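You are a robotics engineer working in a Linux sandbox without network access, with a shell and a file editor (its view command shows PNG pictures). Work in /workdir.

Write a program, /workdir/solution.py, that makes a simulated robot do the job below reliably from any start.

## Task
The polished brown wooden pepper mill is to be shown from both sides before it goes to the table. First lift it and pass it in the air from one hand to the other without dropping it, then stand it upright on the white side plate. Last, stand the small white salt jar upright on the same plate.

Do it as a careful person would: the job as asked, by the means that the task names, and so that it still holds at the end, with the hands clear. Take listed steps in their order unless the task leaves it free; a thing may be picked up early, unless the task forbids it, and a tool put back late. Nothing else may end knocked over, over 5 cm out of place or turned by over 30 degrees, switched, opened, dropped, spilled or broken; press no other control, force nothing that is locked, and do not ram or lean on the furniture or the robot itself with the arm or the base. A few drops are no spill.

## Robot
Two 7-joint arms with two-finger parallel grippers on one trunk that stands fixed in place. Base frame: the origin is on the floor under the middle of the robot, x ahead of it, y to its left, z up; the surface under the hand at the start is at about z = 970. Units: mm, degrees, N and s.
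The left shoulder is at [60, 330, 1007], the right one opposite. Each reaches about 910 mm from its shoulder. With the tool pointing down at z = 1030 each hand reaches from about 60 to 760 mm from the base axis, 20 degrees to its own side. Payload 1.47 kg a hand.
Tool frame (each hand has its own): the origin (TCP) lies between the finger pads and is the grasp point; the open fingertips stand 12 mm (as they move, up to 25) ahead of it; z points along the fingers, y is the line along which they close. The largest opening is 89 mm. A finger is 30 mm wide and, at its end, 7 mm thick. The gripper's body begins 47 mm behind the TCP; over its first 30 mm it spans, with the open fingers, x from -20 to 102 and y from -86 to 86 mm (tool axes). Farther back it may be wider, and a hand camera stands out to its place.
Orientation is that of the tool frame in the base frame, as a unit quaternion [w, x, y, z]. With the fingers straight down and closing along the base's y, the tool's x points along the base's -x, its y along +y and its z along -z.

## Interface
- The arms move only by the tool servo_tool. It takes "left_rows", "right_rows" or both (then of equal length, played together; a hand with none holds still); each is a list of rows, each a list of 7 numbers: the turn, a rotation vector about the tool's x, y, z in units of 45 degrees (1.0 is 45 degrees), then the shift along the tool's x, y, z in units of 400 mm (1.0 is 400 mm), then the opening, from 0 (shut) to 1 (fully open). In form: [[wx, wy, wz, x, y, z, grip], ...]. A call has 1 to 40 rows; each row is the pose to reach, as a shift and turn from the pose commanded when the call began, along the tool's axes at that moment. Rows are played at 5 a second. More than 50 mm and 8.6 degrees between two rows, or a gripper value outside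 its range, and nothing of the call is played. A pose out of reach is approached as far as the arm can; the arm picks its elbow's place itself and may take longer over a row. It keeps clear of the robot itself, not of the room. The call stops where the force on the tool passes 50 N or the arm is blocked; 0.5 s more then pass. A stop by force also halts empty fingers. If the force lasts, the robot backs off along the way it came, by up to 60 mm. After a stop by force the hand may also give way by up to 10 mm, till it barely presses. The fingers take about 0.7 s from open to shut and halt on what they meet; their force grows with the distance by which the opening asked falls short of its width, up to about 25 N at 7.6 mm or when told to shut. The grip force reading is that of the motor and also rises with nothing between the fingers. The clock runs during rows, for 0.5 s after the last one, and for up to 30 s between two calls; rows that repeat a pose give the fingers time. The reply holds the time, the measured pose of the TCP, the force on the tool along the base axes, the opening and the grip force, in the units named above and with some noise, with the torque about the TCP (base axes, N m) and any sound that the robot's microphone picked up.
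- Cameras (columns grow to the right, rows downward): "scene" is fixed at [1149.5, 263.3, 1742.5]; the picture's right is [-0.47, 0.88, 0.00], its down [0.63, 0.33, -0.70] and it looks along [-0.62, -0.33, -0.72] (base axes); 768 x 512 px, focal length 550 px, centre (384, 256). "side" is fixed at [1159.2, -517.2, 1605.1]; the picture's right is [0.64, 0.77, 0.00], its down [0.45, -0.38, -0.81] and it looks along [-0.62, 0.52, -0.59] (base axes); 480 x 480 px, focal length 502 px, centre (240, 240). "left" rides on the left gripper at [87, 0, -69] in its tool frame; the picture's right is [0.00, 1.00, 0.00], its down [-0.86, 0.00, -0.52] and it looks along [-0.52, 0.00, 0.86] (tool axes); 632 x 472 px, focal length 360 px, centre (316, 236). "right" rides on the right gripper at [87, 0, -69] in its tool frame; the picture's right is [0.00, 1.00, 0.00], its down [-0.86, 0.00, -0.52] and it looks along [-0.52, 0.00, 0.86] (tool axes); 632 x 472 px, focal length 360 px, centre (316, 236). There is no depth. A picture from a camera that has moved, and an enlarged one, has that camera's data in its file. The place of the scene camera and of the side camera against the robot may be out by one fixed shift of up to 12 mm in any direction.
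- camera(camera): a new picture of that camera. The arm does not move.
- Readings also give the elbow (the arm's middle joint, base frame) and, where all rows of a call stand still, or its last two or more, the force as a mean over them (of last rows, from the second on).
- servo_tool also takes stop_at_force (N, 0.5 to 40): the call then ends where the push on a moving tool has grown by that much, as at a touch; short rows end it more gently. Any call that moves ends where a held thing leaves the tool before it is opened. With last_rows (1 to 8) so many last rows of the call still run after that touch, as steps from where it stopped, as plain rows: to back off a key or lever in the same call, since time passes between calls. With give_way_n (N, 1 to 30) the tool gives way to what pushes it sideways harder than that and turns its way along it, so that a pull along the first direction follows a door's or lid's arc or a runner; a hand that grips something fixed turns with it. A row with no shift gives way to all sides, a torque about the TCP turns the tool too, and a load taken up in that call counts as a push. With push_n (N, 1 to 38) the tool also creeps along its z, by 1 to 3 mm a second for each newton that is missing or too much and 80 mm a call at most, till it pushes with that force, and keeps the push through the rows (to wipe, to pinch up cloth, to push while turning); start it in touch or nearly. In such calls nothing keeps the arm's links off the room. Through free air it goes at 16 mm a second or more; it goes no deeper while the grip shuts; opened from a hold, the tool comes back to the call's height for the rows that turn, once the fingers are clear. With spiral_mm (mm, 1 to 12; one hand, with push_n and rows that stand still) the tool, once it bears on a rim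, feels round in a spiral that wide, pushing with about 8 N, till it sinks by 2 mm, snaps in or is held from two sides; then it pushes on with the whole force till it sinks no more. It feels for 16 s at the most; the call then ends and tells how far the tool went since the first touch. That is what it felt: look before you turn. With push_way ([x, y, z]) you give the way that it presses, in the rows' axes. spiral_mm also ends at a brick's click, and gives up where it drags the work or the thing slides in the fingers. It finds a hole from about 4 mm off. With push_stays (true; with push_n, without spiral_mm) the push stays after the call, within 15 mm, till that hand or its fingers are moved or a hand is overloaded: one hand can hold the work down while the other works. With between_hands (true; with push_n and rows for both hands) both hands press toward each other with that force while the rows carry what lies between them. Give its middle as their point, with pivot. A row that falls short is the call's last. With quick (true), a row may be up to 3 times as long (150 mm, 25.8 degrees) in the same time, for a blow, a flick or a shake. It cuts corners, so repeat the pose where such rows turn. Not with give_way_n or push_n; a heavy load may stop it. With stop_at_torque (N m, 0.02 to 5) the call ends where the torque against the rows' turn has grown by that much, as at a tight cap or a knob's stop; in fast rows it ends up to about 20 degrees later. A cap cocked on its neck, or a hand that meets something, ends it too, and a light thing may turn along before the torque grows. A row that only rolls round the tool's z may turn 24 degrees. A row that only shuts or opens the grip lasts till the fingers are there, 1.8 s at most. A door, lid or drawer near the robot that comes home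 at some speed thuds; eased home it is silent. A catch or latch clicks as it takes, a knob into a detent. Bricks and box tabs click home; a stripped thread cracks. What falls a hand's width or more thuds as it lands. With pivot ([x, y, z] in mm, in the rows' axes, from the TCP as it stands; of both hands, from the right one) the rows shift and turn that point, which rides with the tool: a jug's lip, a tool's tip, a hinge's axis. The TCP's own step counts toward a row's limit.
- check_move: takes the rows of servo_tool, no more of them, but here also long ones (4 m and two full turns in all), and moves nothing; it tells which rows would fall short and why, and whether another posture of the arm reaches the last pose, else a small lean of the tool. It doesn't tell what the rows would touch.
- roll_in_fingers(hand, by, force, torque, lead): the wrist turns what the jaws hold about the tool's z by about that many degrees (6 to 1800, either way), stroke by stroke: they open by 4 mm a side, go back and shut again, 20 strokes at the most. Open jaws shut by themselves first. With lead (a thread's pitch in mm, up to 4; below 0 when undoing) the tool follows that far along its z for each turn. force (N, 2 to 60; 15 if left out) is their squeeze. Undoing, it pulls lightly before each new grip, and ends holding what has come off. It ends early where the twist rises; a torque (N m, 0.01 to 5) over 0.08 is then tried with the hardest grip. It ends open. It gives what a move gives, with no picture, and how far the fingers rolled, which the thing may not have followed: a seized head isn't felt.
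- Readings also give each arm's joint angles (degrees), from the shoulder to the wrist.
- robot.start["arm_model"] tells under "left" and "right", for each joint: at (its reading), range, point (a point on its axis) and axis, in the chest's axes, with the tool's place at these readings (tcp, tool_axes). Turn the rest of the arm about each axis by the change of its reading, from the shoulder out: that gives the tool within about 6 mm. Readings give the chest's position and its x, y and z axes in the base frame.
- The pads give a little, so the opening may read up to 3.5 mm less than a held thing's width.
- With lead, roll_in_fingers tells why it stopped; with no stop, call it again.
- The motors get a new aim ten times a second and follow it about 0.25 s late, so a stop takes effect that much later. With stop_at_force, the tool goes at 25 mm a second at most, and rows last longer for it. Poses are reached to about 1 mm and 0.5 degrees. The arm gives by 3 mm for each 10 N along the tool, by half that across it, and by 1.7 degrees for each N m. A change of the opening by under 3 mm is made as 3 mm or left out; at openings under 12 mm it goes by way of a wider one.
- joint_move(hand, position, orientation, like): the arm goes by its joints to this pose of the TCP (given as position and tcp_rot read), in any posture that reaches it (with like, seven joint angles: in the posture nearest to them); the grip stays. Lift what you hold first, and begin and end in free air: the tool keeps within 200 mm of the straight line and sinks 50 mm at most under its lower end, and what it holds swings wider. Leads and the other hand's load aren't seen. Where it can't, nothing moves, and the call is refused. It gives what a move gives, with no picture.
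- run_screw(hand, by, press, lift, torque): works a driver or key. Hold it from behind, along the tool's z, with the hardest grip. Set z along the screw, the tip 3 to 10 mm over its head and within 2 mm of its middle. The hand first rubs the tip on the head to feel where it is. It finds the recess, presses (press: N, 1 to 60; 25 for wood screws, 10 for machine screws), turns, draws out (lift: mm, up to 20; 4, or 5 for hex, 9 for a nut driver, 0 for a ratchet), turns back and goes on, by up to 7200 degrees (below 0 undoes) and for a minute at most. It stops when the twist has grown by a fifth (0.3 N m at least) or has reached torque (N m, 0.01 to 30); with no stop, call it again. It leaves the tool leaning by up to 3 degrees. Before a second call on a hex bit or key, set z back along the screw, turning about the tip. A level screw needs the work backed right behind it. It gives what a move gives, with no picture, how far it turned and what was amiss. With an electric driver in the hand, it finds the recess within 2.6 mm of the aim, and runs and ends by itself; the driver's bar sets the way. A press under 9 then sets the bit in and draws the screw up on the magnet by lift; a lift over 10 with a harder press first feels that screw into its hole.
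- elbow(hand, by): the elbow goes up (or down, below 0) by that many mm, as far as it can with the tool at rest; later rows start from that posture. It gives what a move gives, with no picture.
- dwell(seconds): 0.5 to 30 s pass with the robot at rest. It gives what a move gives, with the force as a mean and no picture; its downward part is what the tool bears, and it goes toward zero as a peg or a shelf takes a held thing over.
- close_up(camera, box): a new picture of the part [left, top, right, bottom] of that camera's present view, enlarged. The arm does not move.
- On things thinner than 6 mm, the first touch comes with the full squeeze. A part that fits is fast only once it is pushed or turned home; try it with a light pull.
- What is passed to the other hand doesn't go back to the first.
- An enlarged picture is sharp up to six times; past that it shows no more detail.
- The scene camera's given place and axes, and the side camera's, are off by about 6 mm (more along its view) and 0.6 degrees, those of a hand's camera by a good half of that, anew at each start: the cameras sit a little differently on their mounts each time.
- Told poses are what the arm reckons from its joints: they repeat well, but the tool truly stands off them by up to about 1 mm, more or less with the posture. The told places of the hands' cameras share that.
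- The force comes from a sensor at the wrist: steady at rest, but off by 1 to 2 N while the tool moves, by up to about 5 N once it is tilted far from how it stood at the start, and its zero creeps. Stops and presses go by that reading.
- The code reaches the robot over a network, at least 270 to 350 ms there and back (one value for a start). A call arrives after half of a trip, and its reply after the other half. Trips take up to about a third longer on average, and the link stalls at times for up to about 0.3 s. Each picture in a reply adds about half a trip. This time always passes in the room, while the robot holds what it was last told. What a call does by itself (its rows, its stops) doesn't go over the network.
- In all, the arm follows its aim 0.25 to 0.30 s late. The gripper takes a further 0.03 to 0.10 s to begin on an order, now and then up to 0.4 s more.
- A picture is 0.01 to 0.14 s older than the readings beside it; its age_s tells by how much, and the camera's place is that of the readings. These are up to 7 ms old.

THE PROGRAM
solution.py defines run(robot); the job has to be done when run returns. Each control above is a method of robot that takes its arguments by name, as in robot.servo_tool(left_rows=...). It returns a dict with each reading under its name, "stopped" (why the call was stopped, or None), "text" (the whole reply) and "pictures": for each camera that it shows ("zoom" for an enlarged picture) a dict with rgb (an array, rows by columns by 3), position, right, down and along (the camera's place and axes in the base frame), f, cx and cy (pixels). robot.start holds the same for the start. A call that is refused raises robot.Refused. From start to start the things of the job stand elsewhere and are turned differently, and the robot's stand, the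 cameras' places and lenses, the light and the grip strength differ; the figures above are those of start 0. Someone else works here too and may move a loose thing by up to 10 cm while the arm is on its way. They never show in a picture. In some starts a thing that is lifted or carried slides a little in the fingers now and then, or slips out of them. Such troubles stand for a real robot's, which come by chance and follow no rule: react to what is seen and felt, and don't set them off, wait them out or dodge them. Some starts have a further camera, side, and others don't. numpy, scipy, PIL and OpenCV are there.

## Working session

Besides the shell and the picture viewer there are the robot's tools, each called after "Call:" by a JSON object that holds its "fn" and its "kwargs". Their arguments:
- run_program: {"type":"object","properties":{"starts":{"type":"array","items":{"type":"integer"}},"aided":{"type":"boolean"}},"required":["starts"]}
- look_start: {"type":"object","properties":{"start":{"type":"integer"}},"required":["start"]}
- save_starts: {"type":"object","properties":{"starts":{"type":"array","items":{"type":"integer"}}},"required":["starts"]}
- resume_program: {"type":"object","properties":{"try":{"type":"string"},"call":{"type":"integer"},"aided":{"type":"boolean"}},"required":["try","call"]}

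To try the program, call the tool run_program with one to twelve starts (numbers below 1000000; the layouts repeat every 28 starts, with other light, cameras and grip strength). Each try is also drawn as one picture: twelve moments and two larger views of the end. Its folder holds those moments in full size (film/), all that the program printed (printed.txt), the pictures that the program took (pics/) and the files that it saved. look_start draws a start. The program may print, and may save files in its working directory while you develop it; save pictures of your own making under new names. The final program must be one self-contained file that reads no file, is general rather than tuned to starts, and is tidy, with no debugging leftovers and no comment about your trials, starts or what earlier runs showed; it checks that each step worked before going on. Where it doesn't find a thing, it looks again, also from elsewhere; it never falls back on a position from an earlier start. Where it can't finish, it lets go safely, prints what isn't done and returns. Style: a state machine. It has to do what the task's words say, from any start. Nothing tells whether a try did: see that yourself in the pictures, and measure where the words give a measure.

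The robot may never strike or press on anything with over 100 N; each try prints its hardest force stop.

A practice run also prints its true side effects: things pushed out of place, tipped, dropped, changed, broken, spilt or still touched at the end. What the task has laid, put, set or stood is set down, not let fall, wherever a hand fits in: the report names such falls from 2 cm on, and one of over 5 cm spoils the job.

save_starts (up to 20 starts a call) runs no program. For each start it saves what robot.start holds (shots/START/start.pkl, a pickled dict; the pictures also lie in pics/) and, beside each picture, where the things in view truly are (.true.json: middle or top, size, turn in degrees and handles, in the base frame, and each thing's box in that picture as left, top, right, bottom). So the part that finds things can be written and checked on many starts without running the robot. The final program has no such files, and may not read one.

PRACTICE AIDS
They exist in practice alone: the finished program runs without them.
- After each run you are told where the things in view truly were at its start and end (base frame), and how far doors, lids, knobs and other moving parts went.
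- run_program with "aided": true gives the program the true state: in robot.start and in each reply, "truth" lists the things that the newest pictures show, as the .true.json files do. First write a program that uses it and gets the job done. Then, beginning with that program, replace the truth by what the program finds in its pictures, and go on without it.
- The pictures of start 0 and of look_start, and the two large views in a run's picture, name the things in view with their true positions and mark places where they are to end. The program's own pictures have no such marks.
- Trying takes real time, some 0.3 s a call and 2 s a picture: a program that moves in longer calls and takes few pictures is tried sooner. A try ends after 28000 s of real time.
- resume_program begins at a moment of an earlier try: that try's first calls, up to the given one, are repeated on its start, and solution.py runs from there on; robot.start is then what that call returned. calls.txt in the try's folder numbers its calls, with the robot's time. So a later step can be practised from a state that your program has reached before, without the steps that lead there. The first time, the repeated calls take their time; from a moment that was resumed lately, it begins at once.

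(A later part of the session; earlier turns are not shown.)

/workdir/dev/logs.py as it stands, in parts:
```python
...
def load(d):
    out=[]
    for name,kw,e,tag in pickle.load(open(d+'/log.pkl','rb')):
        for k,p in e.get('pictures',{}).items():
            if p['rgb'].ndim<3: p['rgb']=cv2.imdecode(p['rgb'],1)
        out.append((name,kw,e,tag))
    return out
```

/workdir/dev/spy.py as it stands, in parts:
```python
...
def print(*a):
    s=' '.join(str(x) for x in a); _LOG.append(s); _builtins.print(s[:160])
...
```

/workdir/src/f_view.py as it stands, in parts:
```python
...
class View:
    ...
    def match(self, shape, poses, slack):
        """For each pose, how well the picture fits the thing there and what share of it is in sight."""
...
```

Call:
{"fn": "run_program", "kwargs": {"starts": [40,41,42,43,44,45,46,47,48,49,50,51]}}

```text
start 40: the program ran to its end; ended at 163 s after 99 calls; force stops 0; side effects: none; picture: runs/011_start40/film.png
truly, at the start (base frame, mm): pepper mill middle [527.0, -149.0, 1060.0], turned -143.0 degrees; side plate middle [635.0, 304.0, 980.0], turned 56.0 degrees; salt jar middle [649.0, -130.0, 1013.0], turned 23.0 degrees; lid middle [649.0, -130.0, 1051.0], turned 23.0 degrees
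truly, at the end (base frame, mm): pepper mill middle [674.0, 305.0, 1066.0], turned -47.0 degrees; side plate middle [635.0, 304.0, 980.0], turned 56.0 degrees; salt jar middle [606.0, 301.0, 1019.0], turned 88.0 degrees; lid middle [606.0, 301.0, 1058.0], turned 88.0 degrees
Done: the mill is passed and both stand on the plate.

start 41: the program ran to its end; ended at 161 s after 99 calls; force stops 0; side effects: none; picture: runs/011_start41/film.png
truly, at the start (base frame, mm): pepper mill middle [371.0, -61.0, 1060.0], turned 35.0 degrees; side plate middle [618.0, 113.0, 980.0], turned 117.0 degrees; salt jar middle [339.0, 72.0, 1013.0], turned -49.0 degrees; lid middle [339.0, 72.0, 1051.0], turned -49.0 degrees; lid middle [535.0, -271.0, 1064.0], turned -45.0 degrees; spice jar middle [535.0, -271.0, 1020.0], turned -45.0 degrees
truly, at the end (base frame, mm): pepper mill middle [648.0, 137.0, 1066.0], turned -10.0 degrees; side plate middle [618.0, 113.0, 980.0], turned 117.0 degrees; salt jar middle [590.0, 89.0, 1019.0], turned -96.0 degrees; lid middle [535.0, -271.0, 1064.0], turned -45.0 degrees; spice jar middle [535.0, -271.0, 1020.0], turned -45.0 degrees
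Done: the mill is passed and both stand on the plate.

start 42: the program ran to its end; ended at 156 s after 99 calls; force stops 0; side effects: none; picture: runs/011_start42/film.png
truly, at the start (base frame, mm): pepper mill middle [299.0, -63.0, 1060.0], turned 171.0 degrees; side plate middle [714.0, 40.0, 980.0], turned 42.0 degrees; salt jar middle [523.0, 281.0, 1013.0], turned 61.0 degrees; lid middle [523.0, 281.0, 1051.0], turned 61.0 degrees; lid middle [504.0, -108.0, 1064.0], turned -45.0 degrees; spice jar middle [504.0, -108.0, 1020.0], turned -45.0 degrees
truly, at the end (base frame, mm): pepper mill middle [750.0, 25.0, 1066.0], turned -141.0 degrees; side plate middle [714.0, 40.0, 980.0], turned 42.0 degrees; salt jar middle [685.0, 56.0, 1019.0], turned 75.0 degrees; lid middle [504.0, -108.0, 1064.0], turned -45.0 degrees
Done: the mill is passed and both stand on the plate.

start 43: the program ran to its end; ended at 170 s after 99 calls; force stops 0; side effects: none; picture: runs/011_start43/film.png
truly, at the start (base frame, mm): pepper mill middle [385.0, -167.0, 1060.0], turned -33.0 degrees; side plate middle [512.0, 89.0, 980.0], turned -42.0 degrees; salt jar middle [510.0, 336.0, 1013.0], turned -6.0 degrees; lid middle [560.0, -93.0, 1064.0], turned -45.0 degrees; spice jar middle [560.0, -93.0, 1020.0], turned -45.0 degrees; lid middle [510.0, 336.0, 1051.0], turned -6.0 degrees
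truly, at the end (base frame, mm): pepper mill middle [546.0, 70.0, 1066.0], turned -132.0 degrees; side plate middle [512.0, 89.0, 980.0], turned -42.0 degrees; salt jar middle [482.0, 103.0, 1019.0], turned -76.0 degrees; lid middle [482.0, 103.0, 1058.0], turned -76.0 degrees; lid middle [560.0, -93.0, 1064.0], turned -45.0 degrees
Done: the mill is passed and both stand on the plate.

start 44: the program ran to its end; ended at 153 s after 99 calls; force stops 0; side effects: none; picture: runs/011_start44/film.png
truly, at the start (base frame, mm): pepper mill middle [489.0, 214.0, 1060.0], turned 132.0 degrees; side plate middle [595.0, 101.0, 980.0], turned -137.0 degrees; salt jar middle [315.0, 72.0, 1013.0], turned -55.0 degrees; lid middle [315.0, 72.0, 1051.0], turned -55.0 degrees; lid middle [702.0, -104.0, 1064.0], turned -45.0 degrees
truly, at the end (base frame, mm): pepper mill middle [625.0, 128.0, 1066.0], turned 50.0 degrees; side plate middle [595.0, 101.0, 980.0], turned -137.0 degrees; salt jar middle [571.0, 81.0, 1019.0], turned -120.0 degrees
Done: the mill is passed and both stand on the plate.

start 45: the program ran to its end; ended at 159 s after 99 calls; force stops 0; side effects: none; picture: runs/011_start45/film.png
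truly, at the start (base frame, mm): pepper mill middle [490.0, 127.0, 1060.0], turned 46.0 degrees; side plate middle [771.0, 66.0, 980.0], turned 34.0 degrees; salt jar middle [361.0, -184.0, 1013.0], turned -8.0 degrees; lid middle [361.0, -184.0, 1051.0], turned -8.0 degrees; lid middle [591.0, -195.0, 1064.0], turned -45.0 degrees; spice jar middle [591.0, -195.0, 1020.0], turned -45.0 degrees
truly, at the end (base frame, mm): pepper mill middle [806.0, 55.0, 1066.0], turned 114.0 degrees; side plate middle [771.0, 66.0, 980.0], turned 34.0 degrees; salt jar middle [734.0, 81.0, 1019.0], turned 76.0 degrees; lid middle [591.0, -195.0, 1064.0], turned -45.0 degrees
Done: the mill is passed and both stand on the plate.

start 46: the program ran to its end; ended at 160 s after 99 calls; force stops 0; side effects: none; picture: runs/011_start46/film.png
truly, at the start (base frame, mm): pepper mill middle [545.0, 69.0, 1060.0], turned 90.0 degrees; side plate middle [785.0, -154.0, 980.0], turned -96.0 degrees; salt jar middle [540.0, 242.0, 1013.0], turned -145.0 degrees; lid middle [540.0, 242.0, 1051.0], turned -145.0 degrees; lid middle [595.0, -170.0, 1064.0], turned -90.0 degrees; spice jar middle [595.0, -170.0, 1020.0], turned -90.0 degrees
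truly, at the end (base frame, mm): pepper mill middle [820.0, -139.0, 1066.0], turned 42.0 degrees; side plate middle [785.0, -154.0, 980.0], turned -96.0 degrees; salt jar middle [748.0, -165.0, 1019.0], turned 179.0 degrees; lid middle [595.0, -170.0, 1064.0], turned -90.0 degrees
truly, parts that move: island drawer slides from 0 (shut) to 410 (open) mm: 0 at the start, 0 to 0 on the way, 0 at the end
Done: the mill is passed and both stand on the plate.

start 47: the program ran to its end; ended at 153 s after 99 calls; force stops 0; side effects: none; picture: runs/011_start47/film.png
truly, at the start (base frame, mm): pepper mill middle [383.0, -155.0, 1060.0], turned -135.0 degrees; side plate middle [726.0, 116.0, 980.0], turned 26.0 degrees; salt jar middle [470.0, -40.0, 1013.0], turned 60.0 degrees; lid middle [470.0, -40.0, 1051.0], turned 60.0 degrees; lid middle [504.0, -107.0, 1064.0], turned -45.0 degrees; spice jar middle [504.0, -107.0, 1020.0], turned -45.0 degrees
truly, at the end (base frame, mm): pepper mill middle [757.0, 102.0, 1066.0], turned -61.0 degrees; side plate middle [726.0, 116.0, 980.0], turned 26.0 degrees; salt jar middle [686.0, 128.0, 1019.0], turned 114.0 degrees; lid middle [504.0, -107.0, 1064.0], turned -45.0 degrees; spice jar middle [504.0, -107.0, 1020.0], turned -45.0 degrees
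truly, parts that move: island drawer slides from 0 (shut) to 410 (open) mm: 0 at the start, 0 to 0 on the way, 0 at the end
Done: the mill is passed and both stand on the plate.

start 48: the program ran to its end; ended at 151 s after 99 calls; force stops 0; side effects: none; picture: runs/011_start48/film.png
truly, at the start (base frame, mm): pepper mill middle [463.0, 114.0, 1060.0], turned 147.0 degrees; side plate middle [723.0, -7.0, 980.0], turned -137.0 degrees; salt jar middle [622.0, 160.0, 1013.0], turned 38.0 degrees; lid middle [615.0, -219.0, 1064.0], turned -45.0 degrees; spice jar middle [615.0, -219.0, 1020.0], turned -45.0 degrees; lid middle [622.0, 160.0, 1051.0], turned 38.0 degrees
truly, at the end (base frame, mm): pepper mill middle [760.0, 5.0, 1066.0], turned 51.0 degrees; side plate middle [723.0, -8.0, 980.0], turned -137.0 degrees; salt jar middle [694.0, -22.0, 1019.0], turned 8.0 degrees; lid middle [615.0, -219.0, 1064.0], turned -45.0 degrees
Done: the mill is passed and both stand on the plate.

start 49: the program ran to its end; ended at 163 s after 99 calls; force stops 0; side effects: none; picture: runs/011_start49/film.png
truly, at the start (base frame, mm): pepper mill middle [611.0, 92.0, 1060.0], turned -50.0 degrees; side plate middle [742.0, -38.0, 980.0], turned 133.0 degrees; salt jar middle [377.0, 178.0, 1013.0], turned 97.0 degrees; lid middle [377.0, 178.0, 1051.0], turned 97.0 degrees; lid middle [570.0, -103.0, 1064.0], turned -45.0 degrees; spice jar middle [570.0, -103.0, 1020.0], turned -45.0 degrees
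truly, at the end (base frame, mm): pepper mill middle [774.0, -55.0, 1066.0], turned 34.0 degrees; side plate middle [742.0, -38.0, 980.0], turned 133.0 degrees; salt jar middle [709.0, -22.0, 1019.0], turned 154.0 degrees; lid middle [570.0, -103.0, 1064.0], turned -45.0 degrees
Done: the mill is passed and both stand on the plate.

start 50: the program ran to its end; ended at 157 s after 99 calls; force stops 0; side effects: none; picture: runs/011_start50/film.png
truly, at the start (base frame, mm): pepper mill middle [548.0, 186.0, 1060.0], turned 137.0 degrees; side plate middle [831.0, -46.0, 980.0], turned -54.0 degrees; salt jar middle [556.0, -6.0, 1013.0], turned 139.0 degrees; lid middle [556.0, -6.0, 1051.0], turned 139.0 degrees; lid middle [672.0, -134.0, 1064.0], turned -45.0 degrees; spice jar middle [672.0, -134.0, 1020.0], turned -45.0 degrees
truly, at the end (base frame, mm): pepper mill middle [849.0, -78.0, 1066.0], turned 36.0 degrees; side plate middle [831.0, -46.0, 980.0], turned -54.0 degrees; salt jar middle [810.0, -15.0, 1019.0], turned 162.0 degrees
truly, parts that move: island drawer slides from 0 (shut) to 410 (open) mm: 0 at the start, 0 to 0 on the way, 0 at the end
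Done: the mill is passed and both stand on the plate.

start 51: the program ran to its end; ended at 157 s after 99 calls; force stops 0; side effects: none; picture: runs/011_start51/film.png
truly, at the start (base frame, mm): pepper mill middle [359.0, -125.0, 1060.0], turned 132.0 degrees; side plate middle [701.0, -1.0, 980.0], turned -120.0 degrees; salt jar middle [464.0, -83.0, 1013.0], turned 95.0 degrees; lid middle [464.0, -83.0, 1051.0], turned 95.0 degrees; lid middle [561.0, -95.0, 1064.0], turned -45.0 degrees; spice jar middle [561.0, -95.0, 1020.0], turned -45.0 degrees
truly, at the end (base frame, mm): pepper mill middle [732.0, -17.0, 1066.0], turned -170.0 degrees; side plate middle [701.0, -1.0, 980.0], turned -120.0 degrees; salt jar middle [661.0, 14.0, 1019.0], turned 128.0 degrees; lid middle [561.0, -95.0, 1064.0], turned -45.0 degrees
Done: the mill is passed and both stand on the plate.
```

View /workdir/runs/011_start43/film.png

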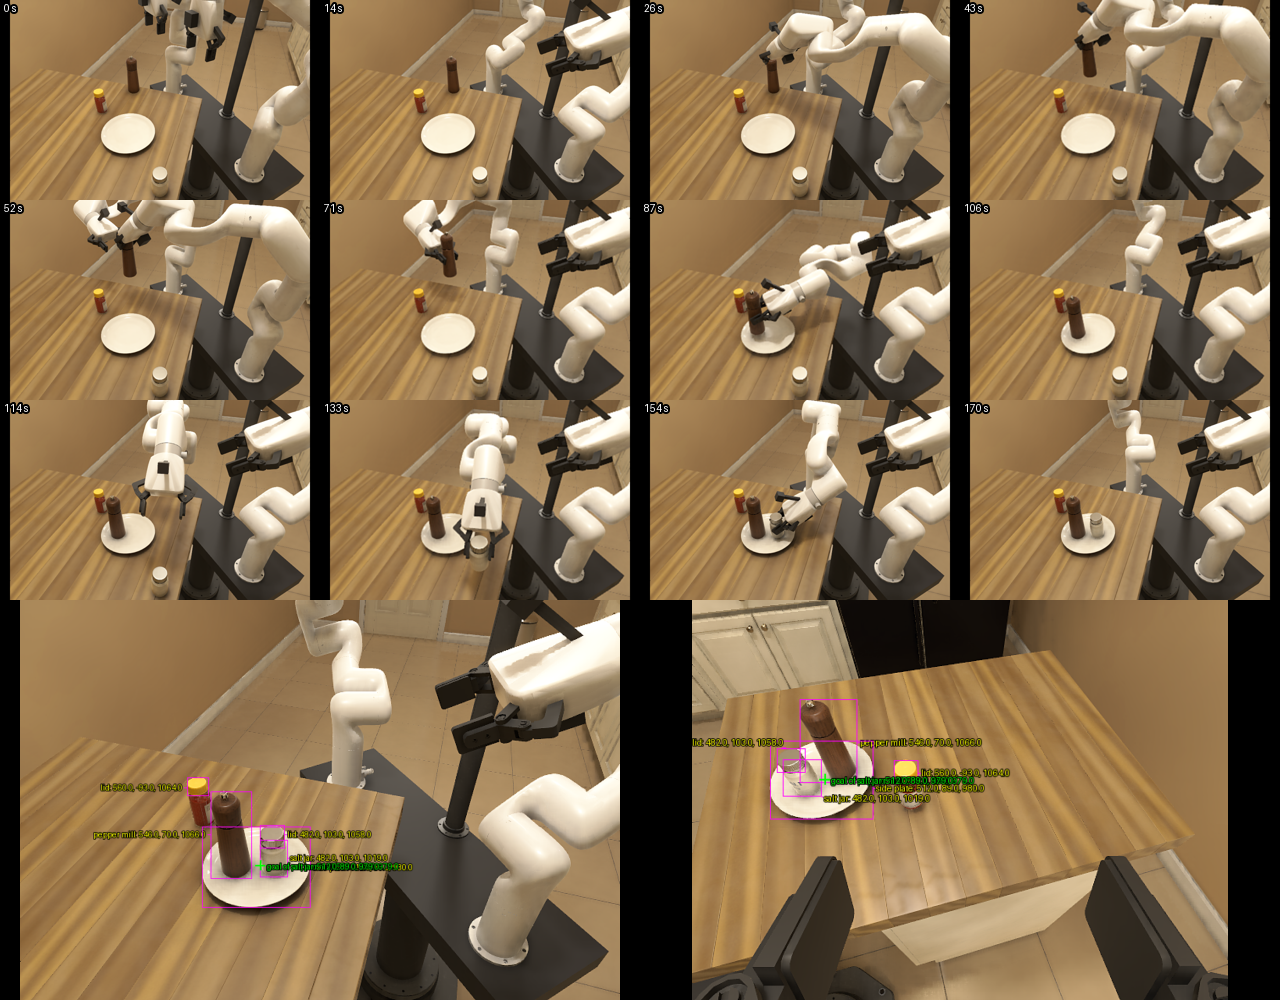

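```bash
cd /workdir && mkdir -p backup && cp -r src backup/src_011 && cat runs/011_start43/printed.txt && grep -h "NEWS\|NONE\|Trouble" runs/01[01]_*/dbg.txt | sort | uniq -c && python - <<'E'
import re,glob,numpy as np
ev={}
for f in sorted(glob.glob('runs/01[01]_*/dbg.txt')):
    st=''
    for l in open(f):
        if l.startswith('=='): st=l.split()[1]
        m=re.match(r'\s+see (\w+ \w+): .* ev ([\d.-]+) err ([\d.]+)',l)
        if m: ev.setdefault(m[1],[]).append((float(m[2]),f,st))
        m=re.match(r'\s+inhand (\w+ \w+) ev ([\d.-]+) shift (\[.*?\]) swing ([\d.]+)',l)
        if m: ev.setdefault('inhand '+m[1],[]).append((float(m[2]),f,st,m[3],m[4]))
for k,v in ev.items():
    v.sort(); print(k,len(v),np.percentile([x[0] for x in v],[0,2,10,50]).round(2)); [print('    ',x) for x in v[:4]]
E
```

```text
Done: the mill is passed and both stand on the plate.
     24    NEWS pepper mill
     24    NEWS salt jar
     25    NEWS side plate
     24    NEWS spice jar
side plate 384 [0.62 1.33 1.68 1.97]
     (0.62, 'runs/011_start46/dbg.txt', 'APPROACH')
     (1.24, 'runs/011_start40/dbg.txt', 'GRASP')
     (1.25, 'runs/010_start2/dbg.txt', 'TAKE_OVER')
     (1.25, 'runs/011_start40/dbg.txt', 'GRASP')
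pepper mill 288 [0.55 1.19 1.43 1.78]
     (0.55, 'runs/011_start46/dbg.txt', 'APPROACH')
     (0.92, 'runs/010_start0/dbg.txt', 'APPROACH')
     (1.02, 'runs/011_start43/dbg.txt', 'APPROACH')
     (1.11, 'runs/011_start50/dbg.txt', '')
spice jar 384 [0.21 0.35 0.62 0.93]
     (0.21, 'runs/011_start46/dbg.txt', 'SET_DOWN')
     (0.22, 'runs/011_start41/dbg.txt', 'CARRY')
     (0.27, 'runs/010_start8/dbg.txt', 'CARRY')
     (0.27, 'runs/011_start46/dbg.txt', 'CARRY')
salt jar 336 [0.2  0.35 0.57 1.02]
     (0.2, 'runs/011_start42/dbg.txt', 'SET_DOWN')
     (0.22, 'runs/011_start41/dbg.txt', 'SET_DOWN')
     (0.28, 'runs/011_start41/dbg.txt', 'GRASP')
     (0.29, 'runs/011_start41/dbg.txt', 'TAKE_OVER')
inhand pepper mill 72 [0.56 0.76 1.02 1.42]
     (0.56, 'runs/010_start1/dbg.txt', 'CARRY', '[0.3, 1.7, -0.7]', '1.8')
     (0.67, 'runs/011_start46/dbg.txt', 'TAKE_OVER', '[0.4, -1.5, 1.8]', '1.4')
     (0.89, 'runs/010_start1/dbg.txt', 'TAKE_OVER', '[0.4, 0.6, 3.6]', '0.7')
     (0.89, 'runs/011_start44/dbg.txt', 'TAKE_OVER', '[-1.2, 2.1, -2.8]', '1.5')
inhand salt jar 24 [0.41 0.43 0.48 0.65]
     (0.41, 'runs/011_start47/dbg.txt', 'CARRY', '[-3.6, 1.1, -0.3]', '0.0')
     (0.45, 'runs/010_start11/dbg.txt', 'CARRY', '[-0.6, -0.5, 0.4]', '0.0')
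     (0.47, 'runs/010_start8/dbg.txt', 'CARRY', '[1.7, -0.9, 1.6]', '0.0')
     (0.51, 'runs/011_start41/dbg.txt', 'CARRY', '[-0.5, -0.4, -1.1]', '0.0')
```

```bash
cd /workdir && for f in runs/01[01]_*/dbg.txt; do n=$(grep -c "NEWS side plate" $f); [ $n -gt 1 ] && echo $f; done; for f in runs/01[01]_*/dbg.txt; do n=$(grep -c "NEWS side plate" $f); [ $n -gt 1 ] && grep -n "==\|side plate" $f; done; grep -h "stopped in row" runs/01[01]_*/dbg.txt | sed 's/.*p=\[\([^]]*\)\].*F=\(\[[^]]*\]\).*w=\([0-9.]*\).*/\1 \2 \3/' | awk '{print $3,$NF}' | sort -n | tr '\n' ';'
```

```text
runs/011_start46/dbg.txt
1:   see side plate: [798.0, -153.0, 980.0] ax  ev 1.97 err 3.5  1.0s
2:   NEWS side plate
9:== SURVEY #0 t=0.0 None None None
14:   see side plate: [782.0, -152.0, 980.0] ax  ev 2.34 err 3.6  0.1s
15:   NEWS side plate
19:== CHOOSE #6 t=13.6 None None None
22:== APPROACH #6 t=13.6 pepper mill left Grip(height=142, pitch=45, short=3, cost=0.0)
25:   see side plate: [784.0, -151.0, 980.0] ax  ev 1.97 err 3.2  0.1s
29:== GRASP #11 t=20.5 pepper mill left Grip(height=142, pitch=45, short=3, cost=0.0)
31:   see side plate: [784.0, -150.0, 980.0] ax  ev 1.78 err 3.2  0.0s
36:   see side plate: [784.0, -152.0, 980.0] ax  ev 1.64 err 3.1  0.0s
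42:== LIFT #23 t=35.1 pepper mill left Grip(height=142, pitch=45, short=3, cost=0.0)
44:== PRESENT #24 t=38.2 pepper mill left Grip(height=142, pitch=45, short=3, cost=0.0)
47:   see side plate: [785.0, -150.0, 980.0] ax  ev 2.13 err 3.1  0.1s
51:== TAKE_OVER #29 t=40.7 pepper mill left Grip(height=142, pitch=45, short=3, cost=0.0)
54:   see side plate: [785.0, -146.0, 980.0] ax  ev 1.50 err 3.8  0.0s
60:== LET_GO #36 t=55.6 pepper mill right Grip(height=78, pitch=18, short=3, cost=4.0)
68:== CARRY #41 t=65.8 pepper mill right Grip(height=78, pitch=18, short=3, cost=4.0)
71:   see side plate: [781.0, -146.0, 980.0] ax  ev 1.60 err 4.8  0.0s
75:== SET_DOWN #46 t=69.7 pepper mill right Grip(height=78, pitch=18, short=3, cost=4.0)
79:   see side plate: [782.0, -147.0, 980.0] ax  ev 1.38 err 4.8  0.1s
85:== SURVEY #56 t=95.0 pepper mill right Grip(height=78, pitch=18, short=3, cost=4.0)
88:   see side plate: [782.0, -152.0, 980.0] ax  ev 2.09 err 3.6  0.1s
92:== CHOOSE #61 t=98.8 pepper mill right Grip(height=78, pitch=18, short=3, cost=4.0)
94:== APPROACH #61 t=98.8 salt jar right Grip(height=50, pitch=45, short=4, cost=0.0)
97:   see side plate: [787.0, -148.0, 980.0] ax  ev 0.62 err 10.4  0.0s
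101:== GRASP #66 t=106.1 salt jar right Grip(height=50, pitch=45, short=4, cost=0.0)
103:   see side plate: [782.0, -147.0, 980.0] ax  ev 1.65 err 4.8  0.0s
108:   see side plate: [782.0, -146.0, 980.0] ax  ev 1.58 err 4.8  0.0s
114:== LIFT #78 t=121.2 salt jar right Grip(height=50, pitch=45, short=4, cost=0.0)
116:== CARRY #79 t=124.3 salt jar right Grip(height=50, pitch=45, short=4, cost=0.0)
119:   see side plate: [782.0, -153.0, 980.0] ax  ev 1.63 err 2.9  0.1s
123:== SET_DOWN #84 t=129.7 salt jar right Grip(height=50, pitch=45, short=4, cost=0.0)
127:   see side plate: [782.0, -153.0, 980.0] ax  ev 1.62 err 2.8  0.1s
133:== SURVEY #94 t=154.6 salt jar right Grip(height=50, pitch=45, short=4, cost=0.0)
136:   see side plate: [782.0, -152.0, 980.0] ax  ev 2.04 err 3.6  0.0s
140:== CHOOSE #99 t=157.9 salt jar right Grip(height=50, pitch=45, short=4, cost=0.0)
1028.0 47.2;1028.1 46.2;1028.1 47.5;1028.2 45.9;1028.3 46.5;1028.3 47.7;1028.4 46.8;1028.4 47.6;1028.5 47.5;1028.6 47.6;1028.7 47.6;1028.8 46.5;1028.8 46.7;1028.9 47.1;1028.9 47.2;1029.0 46.1;1029.0 46.4;1029.0 47.2;1029.0 47.7;1029.1 47.1;1029.2 47.5;1029.4 46.5;1029.7 47.6;1030.2 47.3;1051.5 50.4;1052.0 50.0;1052.1 49.6;1052.7 49.7;1053.7 49.2;1053.8 49.6;1054.3 49.6;1055.5 50.0;1055.6 49.6;1055.6 50.1;1055.9 49.6;1056.2 49.2;1056.2 49.6;1056.5 49.1;1057.0 49.8;1057.1 49.7;1057.3 49.6;1058.0 50.0;1058.1 49.2;1058.7 49.3;1058.9 49.0;1059.0 48.8;1059.2 49.2;1060.0 48.6;
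```

```bash
cd /workdir && for d in runs/01[01]_*; do ls $d/pics | grep -c side; done | tr '\n' ' '; echo; python - <<'E'
import pickle,glob
for s in range(40):
    st=pickle.load(open(f'shots/{s}/start.pkl','rb'))
    print(s,sorted(st['pictures']),end='; ')
print(list(st.keys()))
L=pickle.load(open('runs/010_start0/log.pkl','rb'))
print(L[0][2]['truth'])
print(L[30][2]['text'])
E
cat dev/logs.py dev/mont.py dev/data.py
```

```text
32 32 32 32 32 32 32 32 32 32 32 32 32 32 32 32 32 32 32 32 32 32 32 32 
0 ['left', 'right', 'scene', 'side']; 1 ['left', 'right', 'scene', 'side']; 2 ['left', 'right', 'scene', 'side']; 3 ['left', 'right', 'scene', 'side']; 4 ['left', 'right', 'scene', 'side']; 5 ['left', 'right', 'scene', 'side']; 6 ['left', 'right', 'scene', 'side']; 7 ['left', 'right', 'scene', 'side']; 8 ['left', 'right', 'scene', 'side']; 9 ['left', 'right', 'scene', 'side']; 10 ['left', 'right', 'scene', 'side']; 11 ['left', 'right', 'scene', 'side']; 12 ['left', 'right', 'scene', 'side']; 13 ['left', 'right', 'scene', 'side']; 14 ['left', 'right', 'scene', 'side']; 15 ['left', 'right', 'scene', 'side']; 16 ['left', 'right', 'scene', 'side']; 17 ['left', 'right', 'scene', 'side']; 18 ['left', 'right', 'scene', 'side']; 19 ['left', 'right', 'scene', 'side']; 20 ['left', 'right', 'scene', 'side']; 21 ['left', 'right', 'scene', 'side']; 22 ['left', 'right', 'scene', 'side']; 23 ['left', 'right', 'scene', 'side']; 24 ['left', 'right', 'scene', 'side']; 25 ['left', 'right', 'scene', 'side']; 26 ['left', 'right', 'scene', 'side']; 27 ['left', 'right', 'scene', 'side']; 28 ['left', 'right', 'scene', 'side']; 29 ['left', 'right', 'scene', 'side']; 30 ['left', 'right', 'scene', 'side']; 31 ['left', 'right', 'scene', 'side']; 32 ['left', 'right', 'scene', 'side']; 33 ['left',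 'right', 'scene', 'side']; 34 ['left', 'right', 'scene', 'side']; 35 ['left', 'right', 'scene', 'side']; 36 ['left', 'right', 'scene', 'side']; 37 ['left', 'right', 'scene', 'side']; 38 ['left', 'right', 'scene', 'side']; 39 ['left', 'right', 'scene', 'side']; ['stopped', 'text', 'time_s', 'left_position', 'left_tcp_rot', 'left_force', 'left_moment', 'left_grip_width', 'left_grasp_force', 'left_joint angles', 'left_elbow', 'right_position', 'right_tcp_rot', 'right_force', 'right_moment', 'right_grip_width', 'right_grasp_force', 'right_joint angles', 'right_elbow', 'chest position', 'chest axes', 'pictures', 'arm_model']
[{'name': 'pepper mill', 'centre': [440.0, 9.0, 1060.0], 'size': [56.0, 56.0, 180.0], 'yaw': -51.0, 'tilt': 0, 'foot_top_z': [970.0, 1150.0]}, {'name': 'side plate', 'centre': [838.0, -118.0, 980.0], 'size': [200.0, 197.0, 20.0], 'yaw': 134.0, 'tilt': 0, 'foot_top_z': [970.0, 990.0]}, {'name': 'salt jar', 'centre': [703.0, 170.0, 1013.0], 'size': [48.0, 48.0, 86.0], 'yaw': 52.0, 'tilt': 0, 'foot_top_z': [970.0, 1056.0]}]
time_s: 48.5
left_position: [509.8, -5.2, 1249.6]
left_tcp_rot: [0.233, 0.733, -0.563, 0.301]
left_force: [-0.9, 1.1, -3.1]
left_moment: [-0.22, -0.15, 0.06]
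left_grip_width: 47.2
left_grasp_force: 24.7
left_joint angles: [22.1, -4.1, 2.6, 91.4, 36.9, 65.5, -57.8]
left_elbow: [88.1, 316.0, 1303.0]
right_position: [531.1, -86.6, 1208.3]
right_tcp_rot: [-0.464, 0.495, 0.642, 0.356]
right_force: [0.5, 0.7, -0.1]
right_moment: [-0.01, 0.03, 0.09]
right_grip_width: 88.9
right_grasp_force: 0.1
right_joint angles: [26.3, 12.7, -30.6, 88.1, 74.5, 105.4, -105.1]
right_elbow: [168.9, -305.9, 1283.0]
right joints allow a turn about the tool's z of: [280.0, -70.0]
chest position: [-0.1, 0.1, 1007.1]
chest axes: [[1.0, 0.0, -0.0001], [0.0, 1.0, -0.0001], [0.0001, 0.0001, 1.0]]
import pickle,cv2,numpy as np
def load(d):
    out=[]
    for name,kw,e,tag in pickle.load(open(d+'/log.pkl','rb')):
        for k,p in e.get('pictures',{}).items():
            if p['rgb'].ndim<3: p['rgb']=cv2.imdecode(p['rgb'],1)
        out.append((name,kw,e,tag))
    return out
import cv2, numpy as np, sys
def mont(files,out,cols,w=None,labels=None):
    ims=[]
    for k,f in enumerate(files):
        im=cv2.imread(f) if isinstance(f,str) else f.copy()
        if w: im=cv2.resize(im,(w,int(im.shape[0]*w/im.shape[1])),interpolation=cv2.INTER_AREA)
        if labels: cv2.putText(im,str(labels[k]),(5,18),0,0.6,(0,255,255),2)
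        ims.append(im)
    H=max(i.shape[0] for i in ims);W=max(i.shape[1] for i in ims)
    rows=(len(ims)+cols-1)//cols
    M=np.zeros((rows*H,cols*W,3),np.uint8)
    for k,i in enumerate(ims): M[k//cols*H:k//cols*H+i.shape[0],k%cols*W:k%cols*W+i.shape[1]]=i
    cv2.imwrite(out,M)
if __name__=='__main__':
    mont([f'shots/{i}/pics/000_scene.png' for i in range(0,16)],'view/a.png',4,480,range(0,16))
    mont([f'shots/{i}/pics/000_scene.png' for i in range(16,32)],'view/b.png',4,480,range(16,32))
"""Labelled pictures from aided runs: one record a picture."""
import glob,pickle,numpy as np,cv2
NAMES=('pepper mill','salt jar','spice jar','side plate')
def records(d):
    log=pickle.load(open(d+'/log.pkl','rb')); start=log[0][2]; truth={}
    out=[]
    for n,(name,kw,e,tag) in enumerate(log):
        if not e.get('pictures'): continue
        now={t['name']:t for t in e.get('truth',[]) if t['name'] in NAMES}
        truth={**truth,**now}
        for k,p in e['pictures'].items():
            p=dict(p)
            if p['rgb'].ndim<3: p['rgb']=cv2.imdecode(p['rgb'],1)
            out.append(dict(run=d,n=n,tag=tag,cam=k if k!='zoom' else kw['camera'],pic=p,read=e,truth=dict(truth),seen=set(now)))
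    return start,out
RUNS=sorted(glob.glob('runs/00[6-9]_*'))
```

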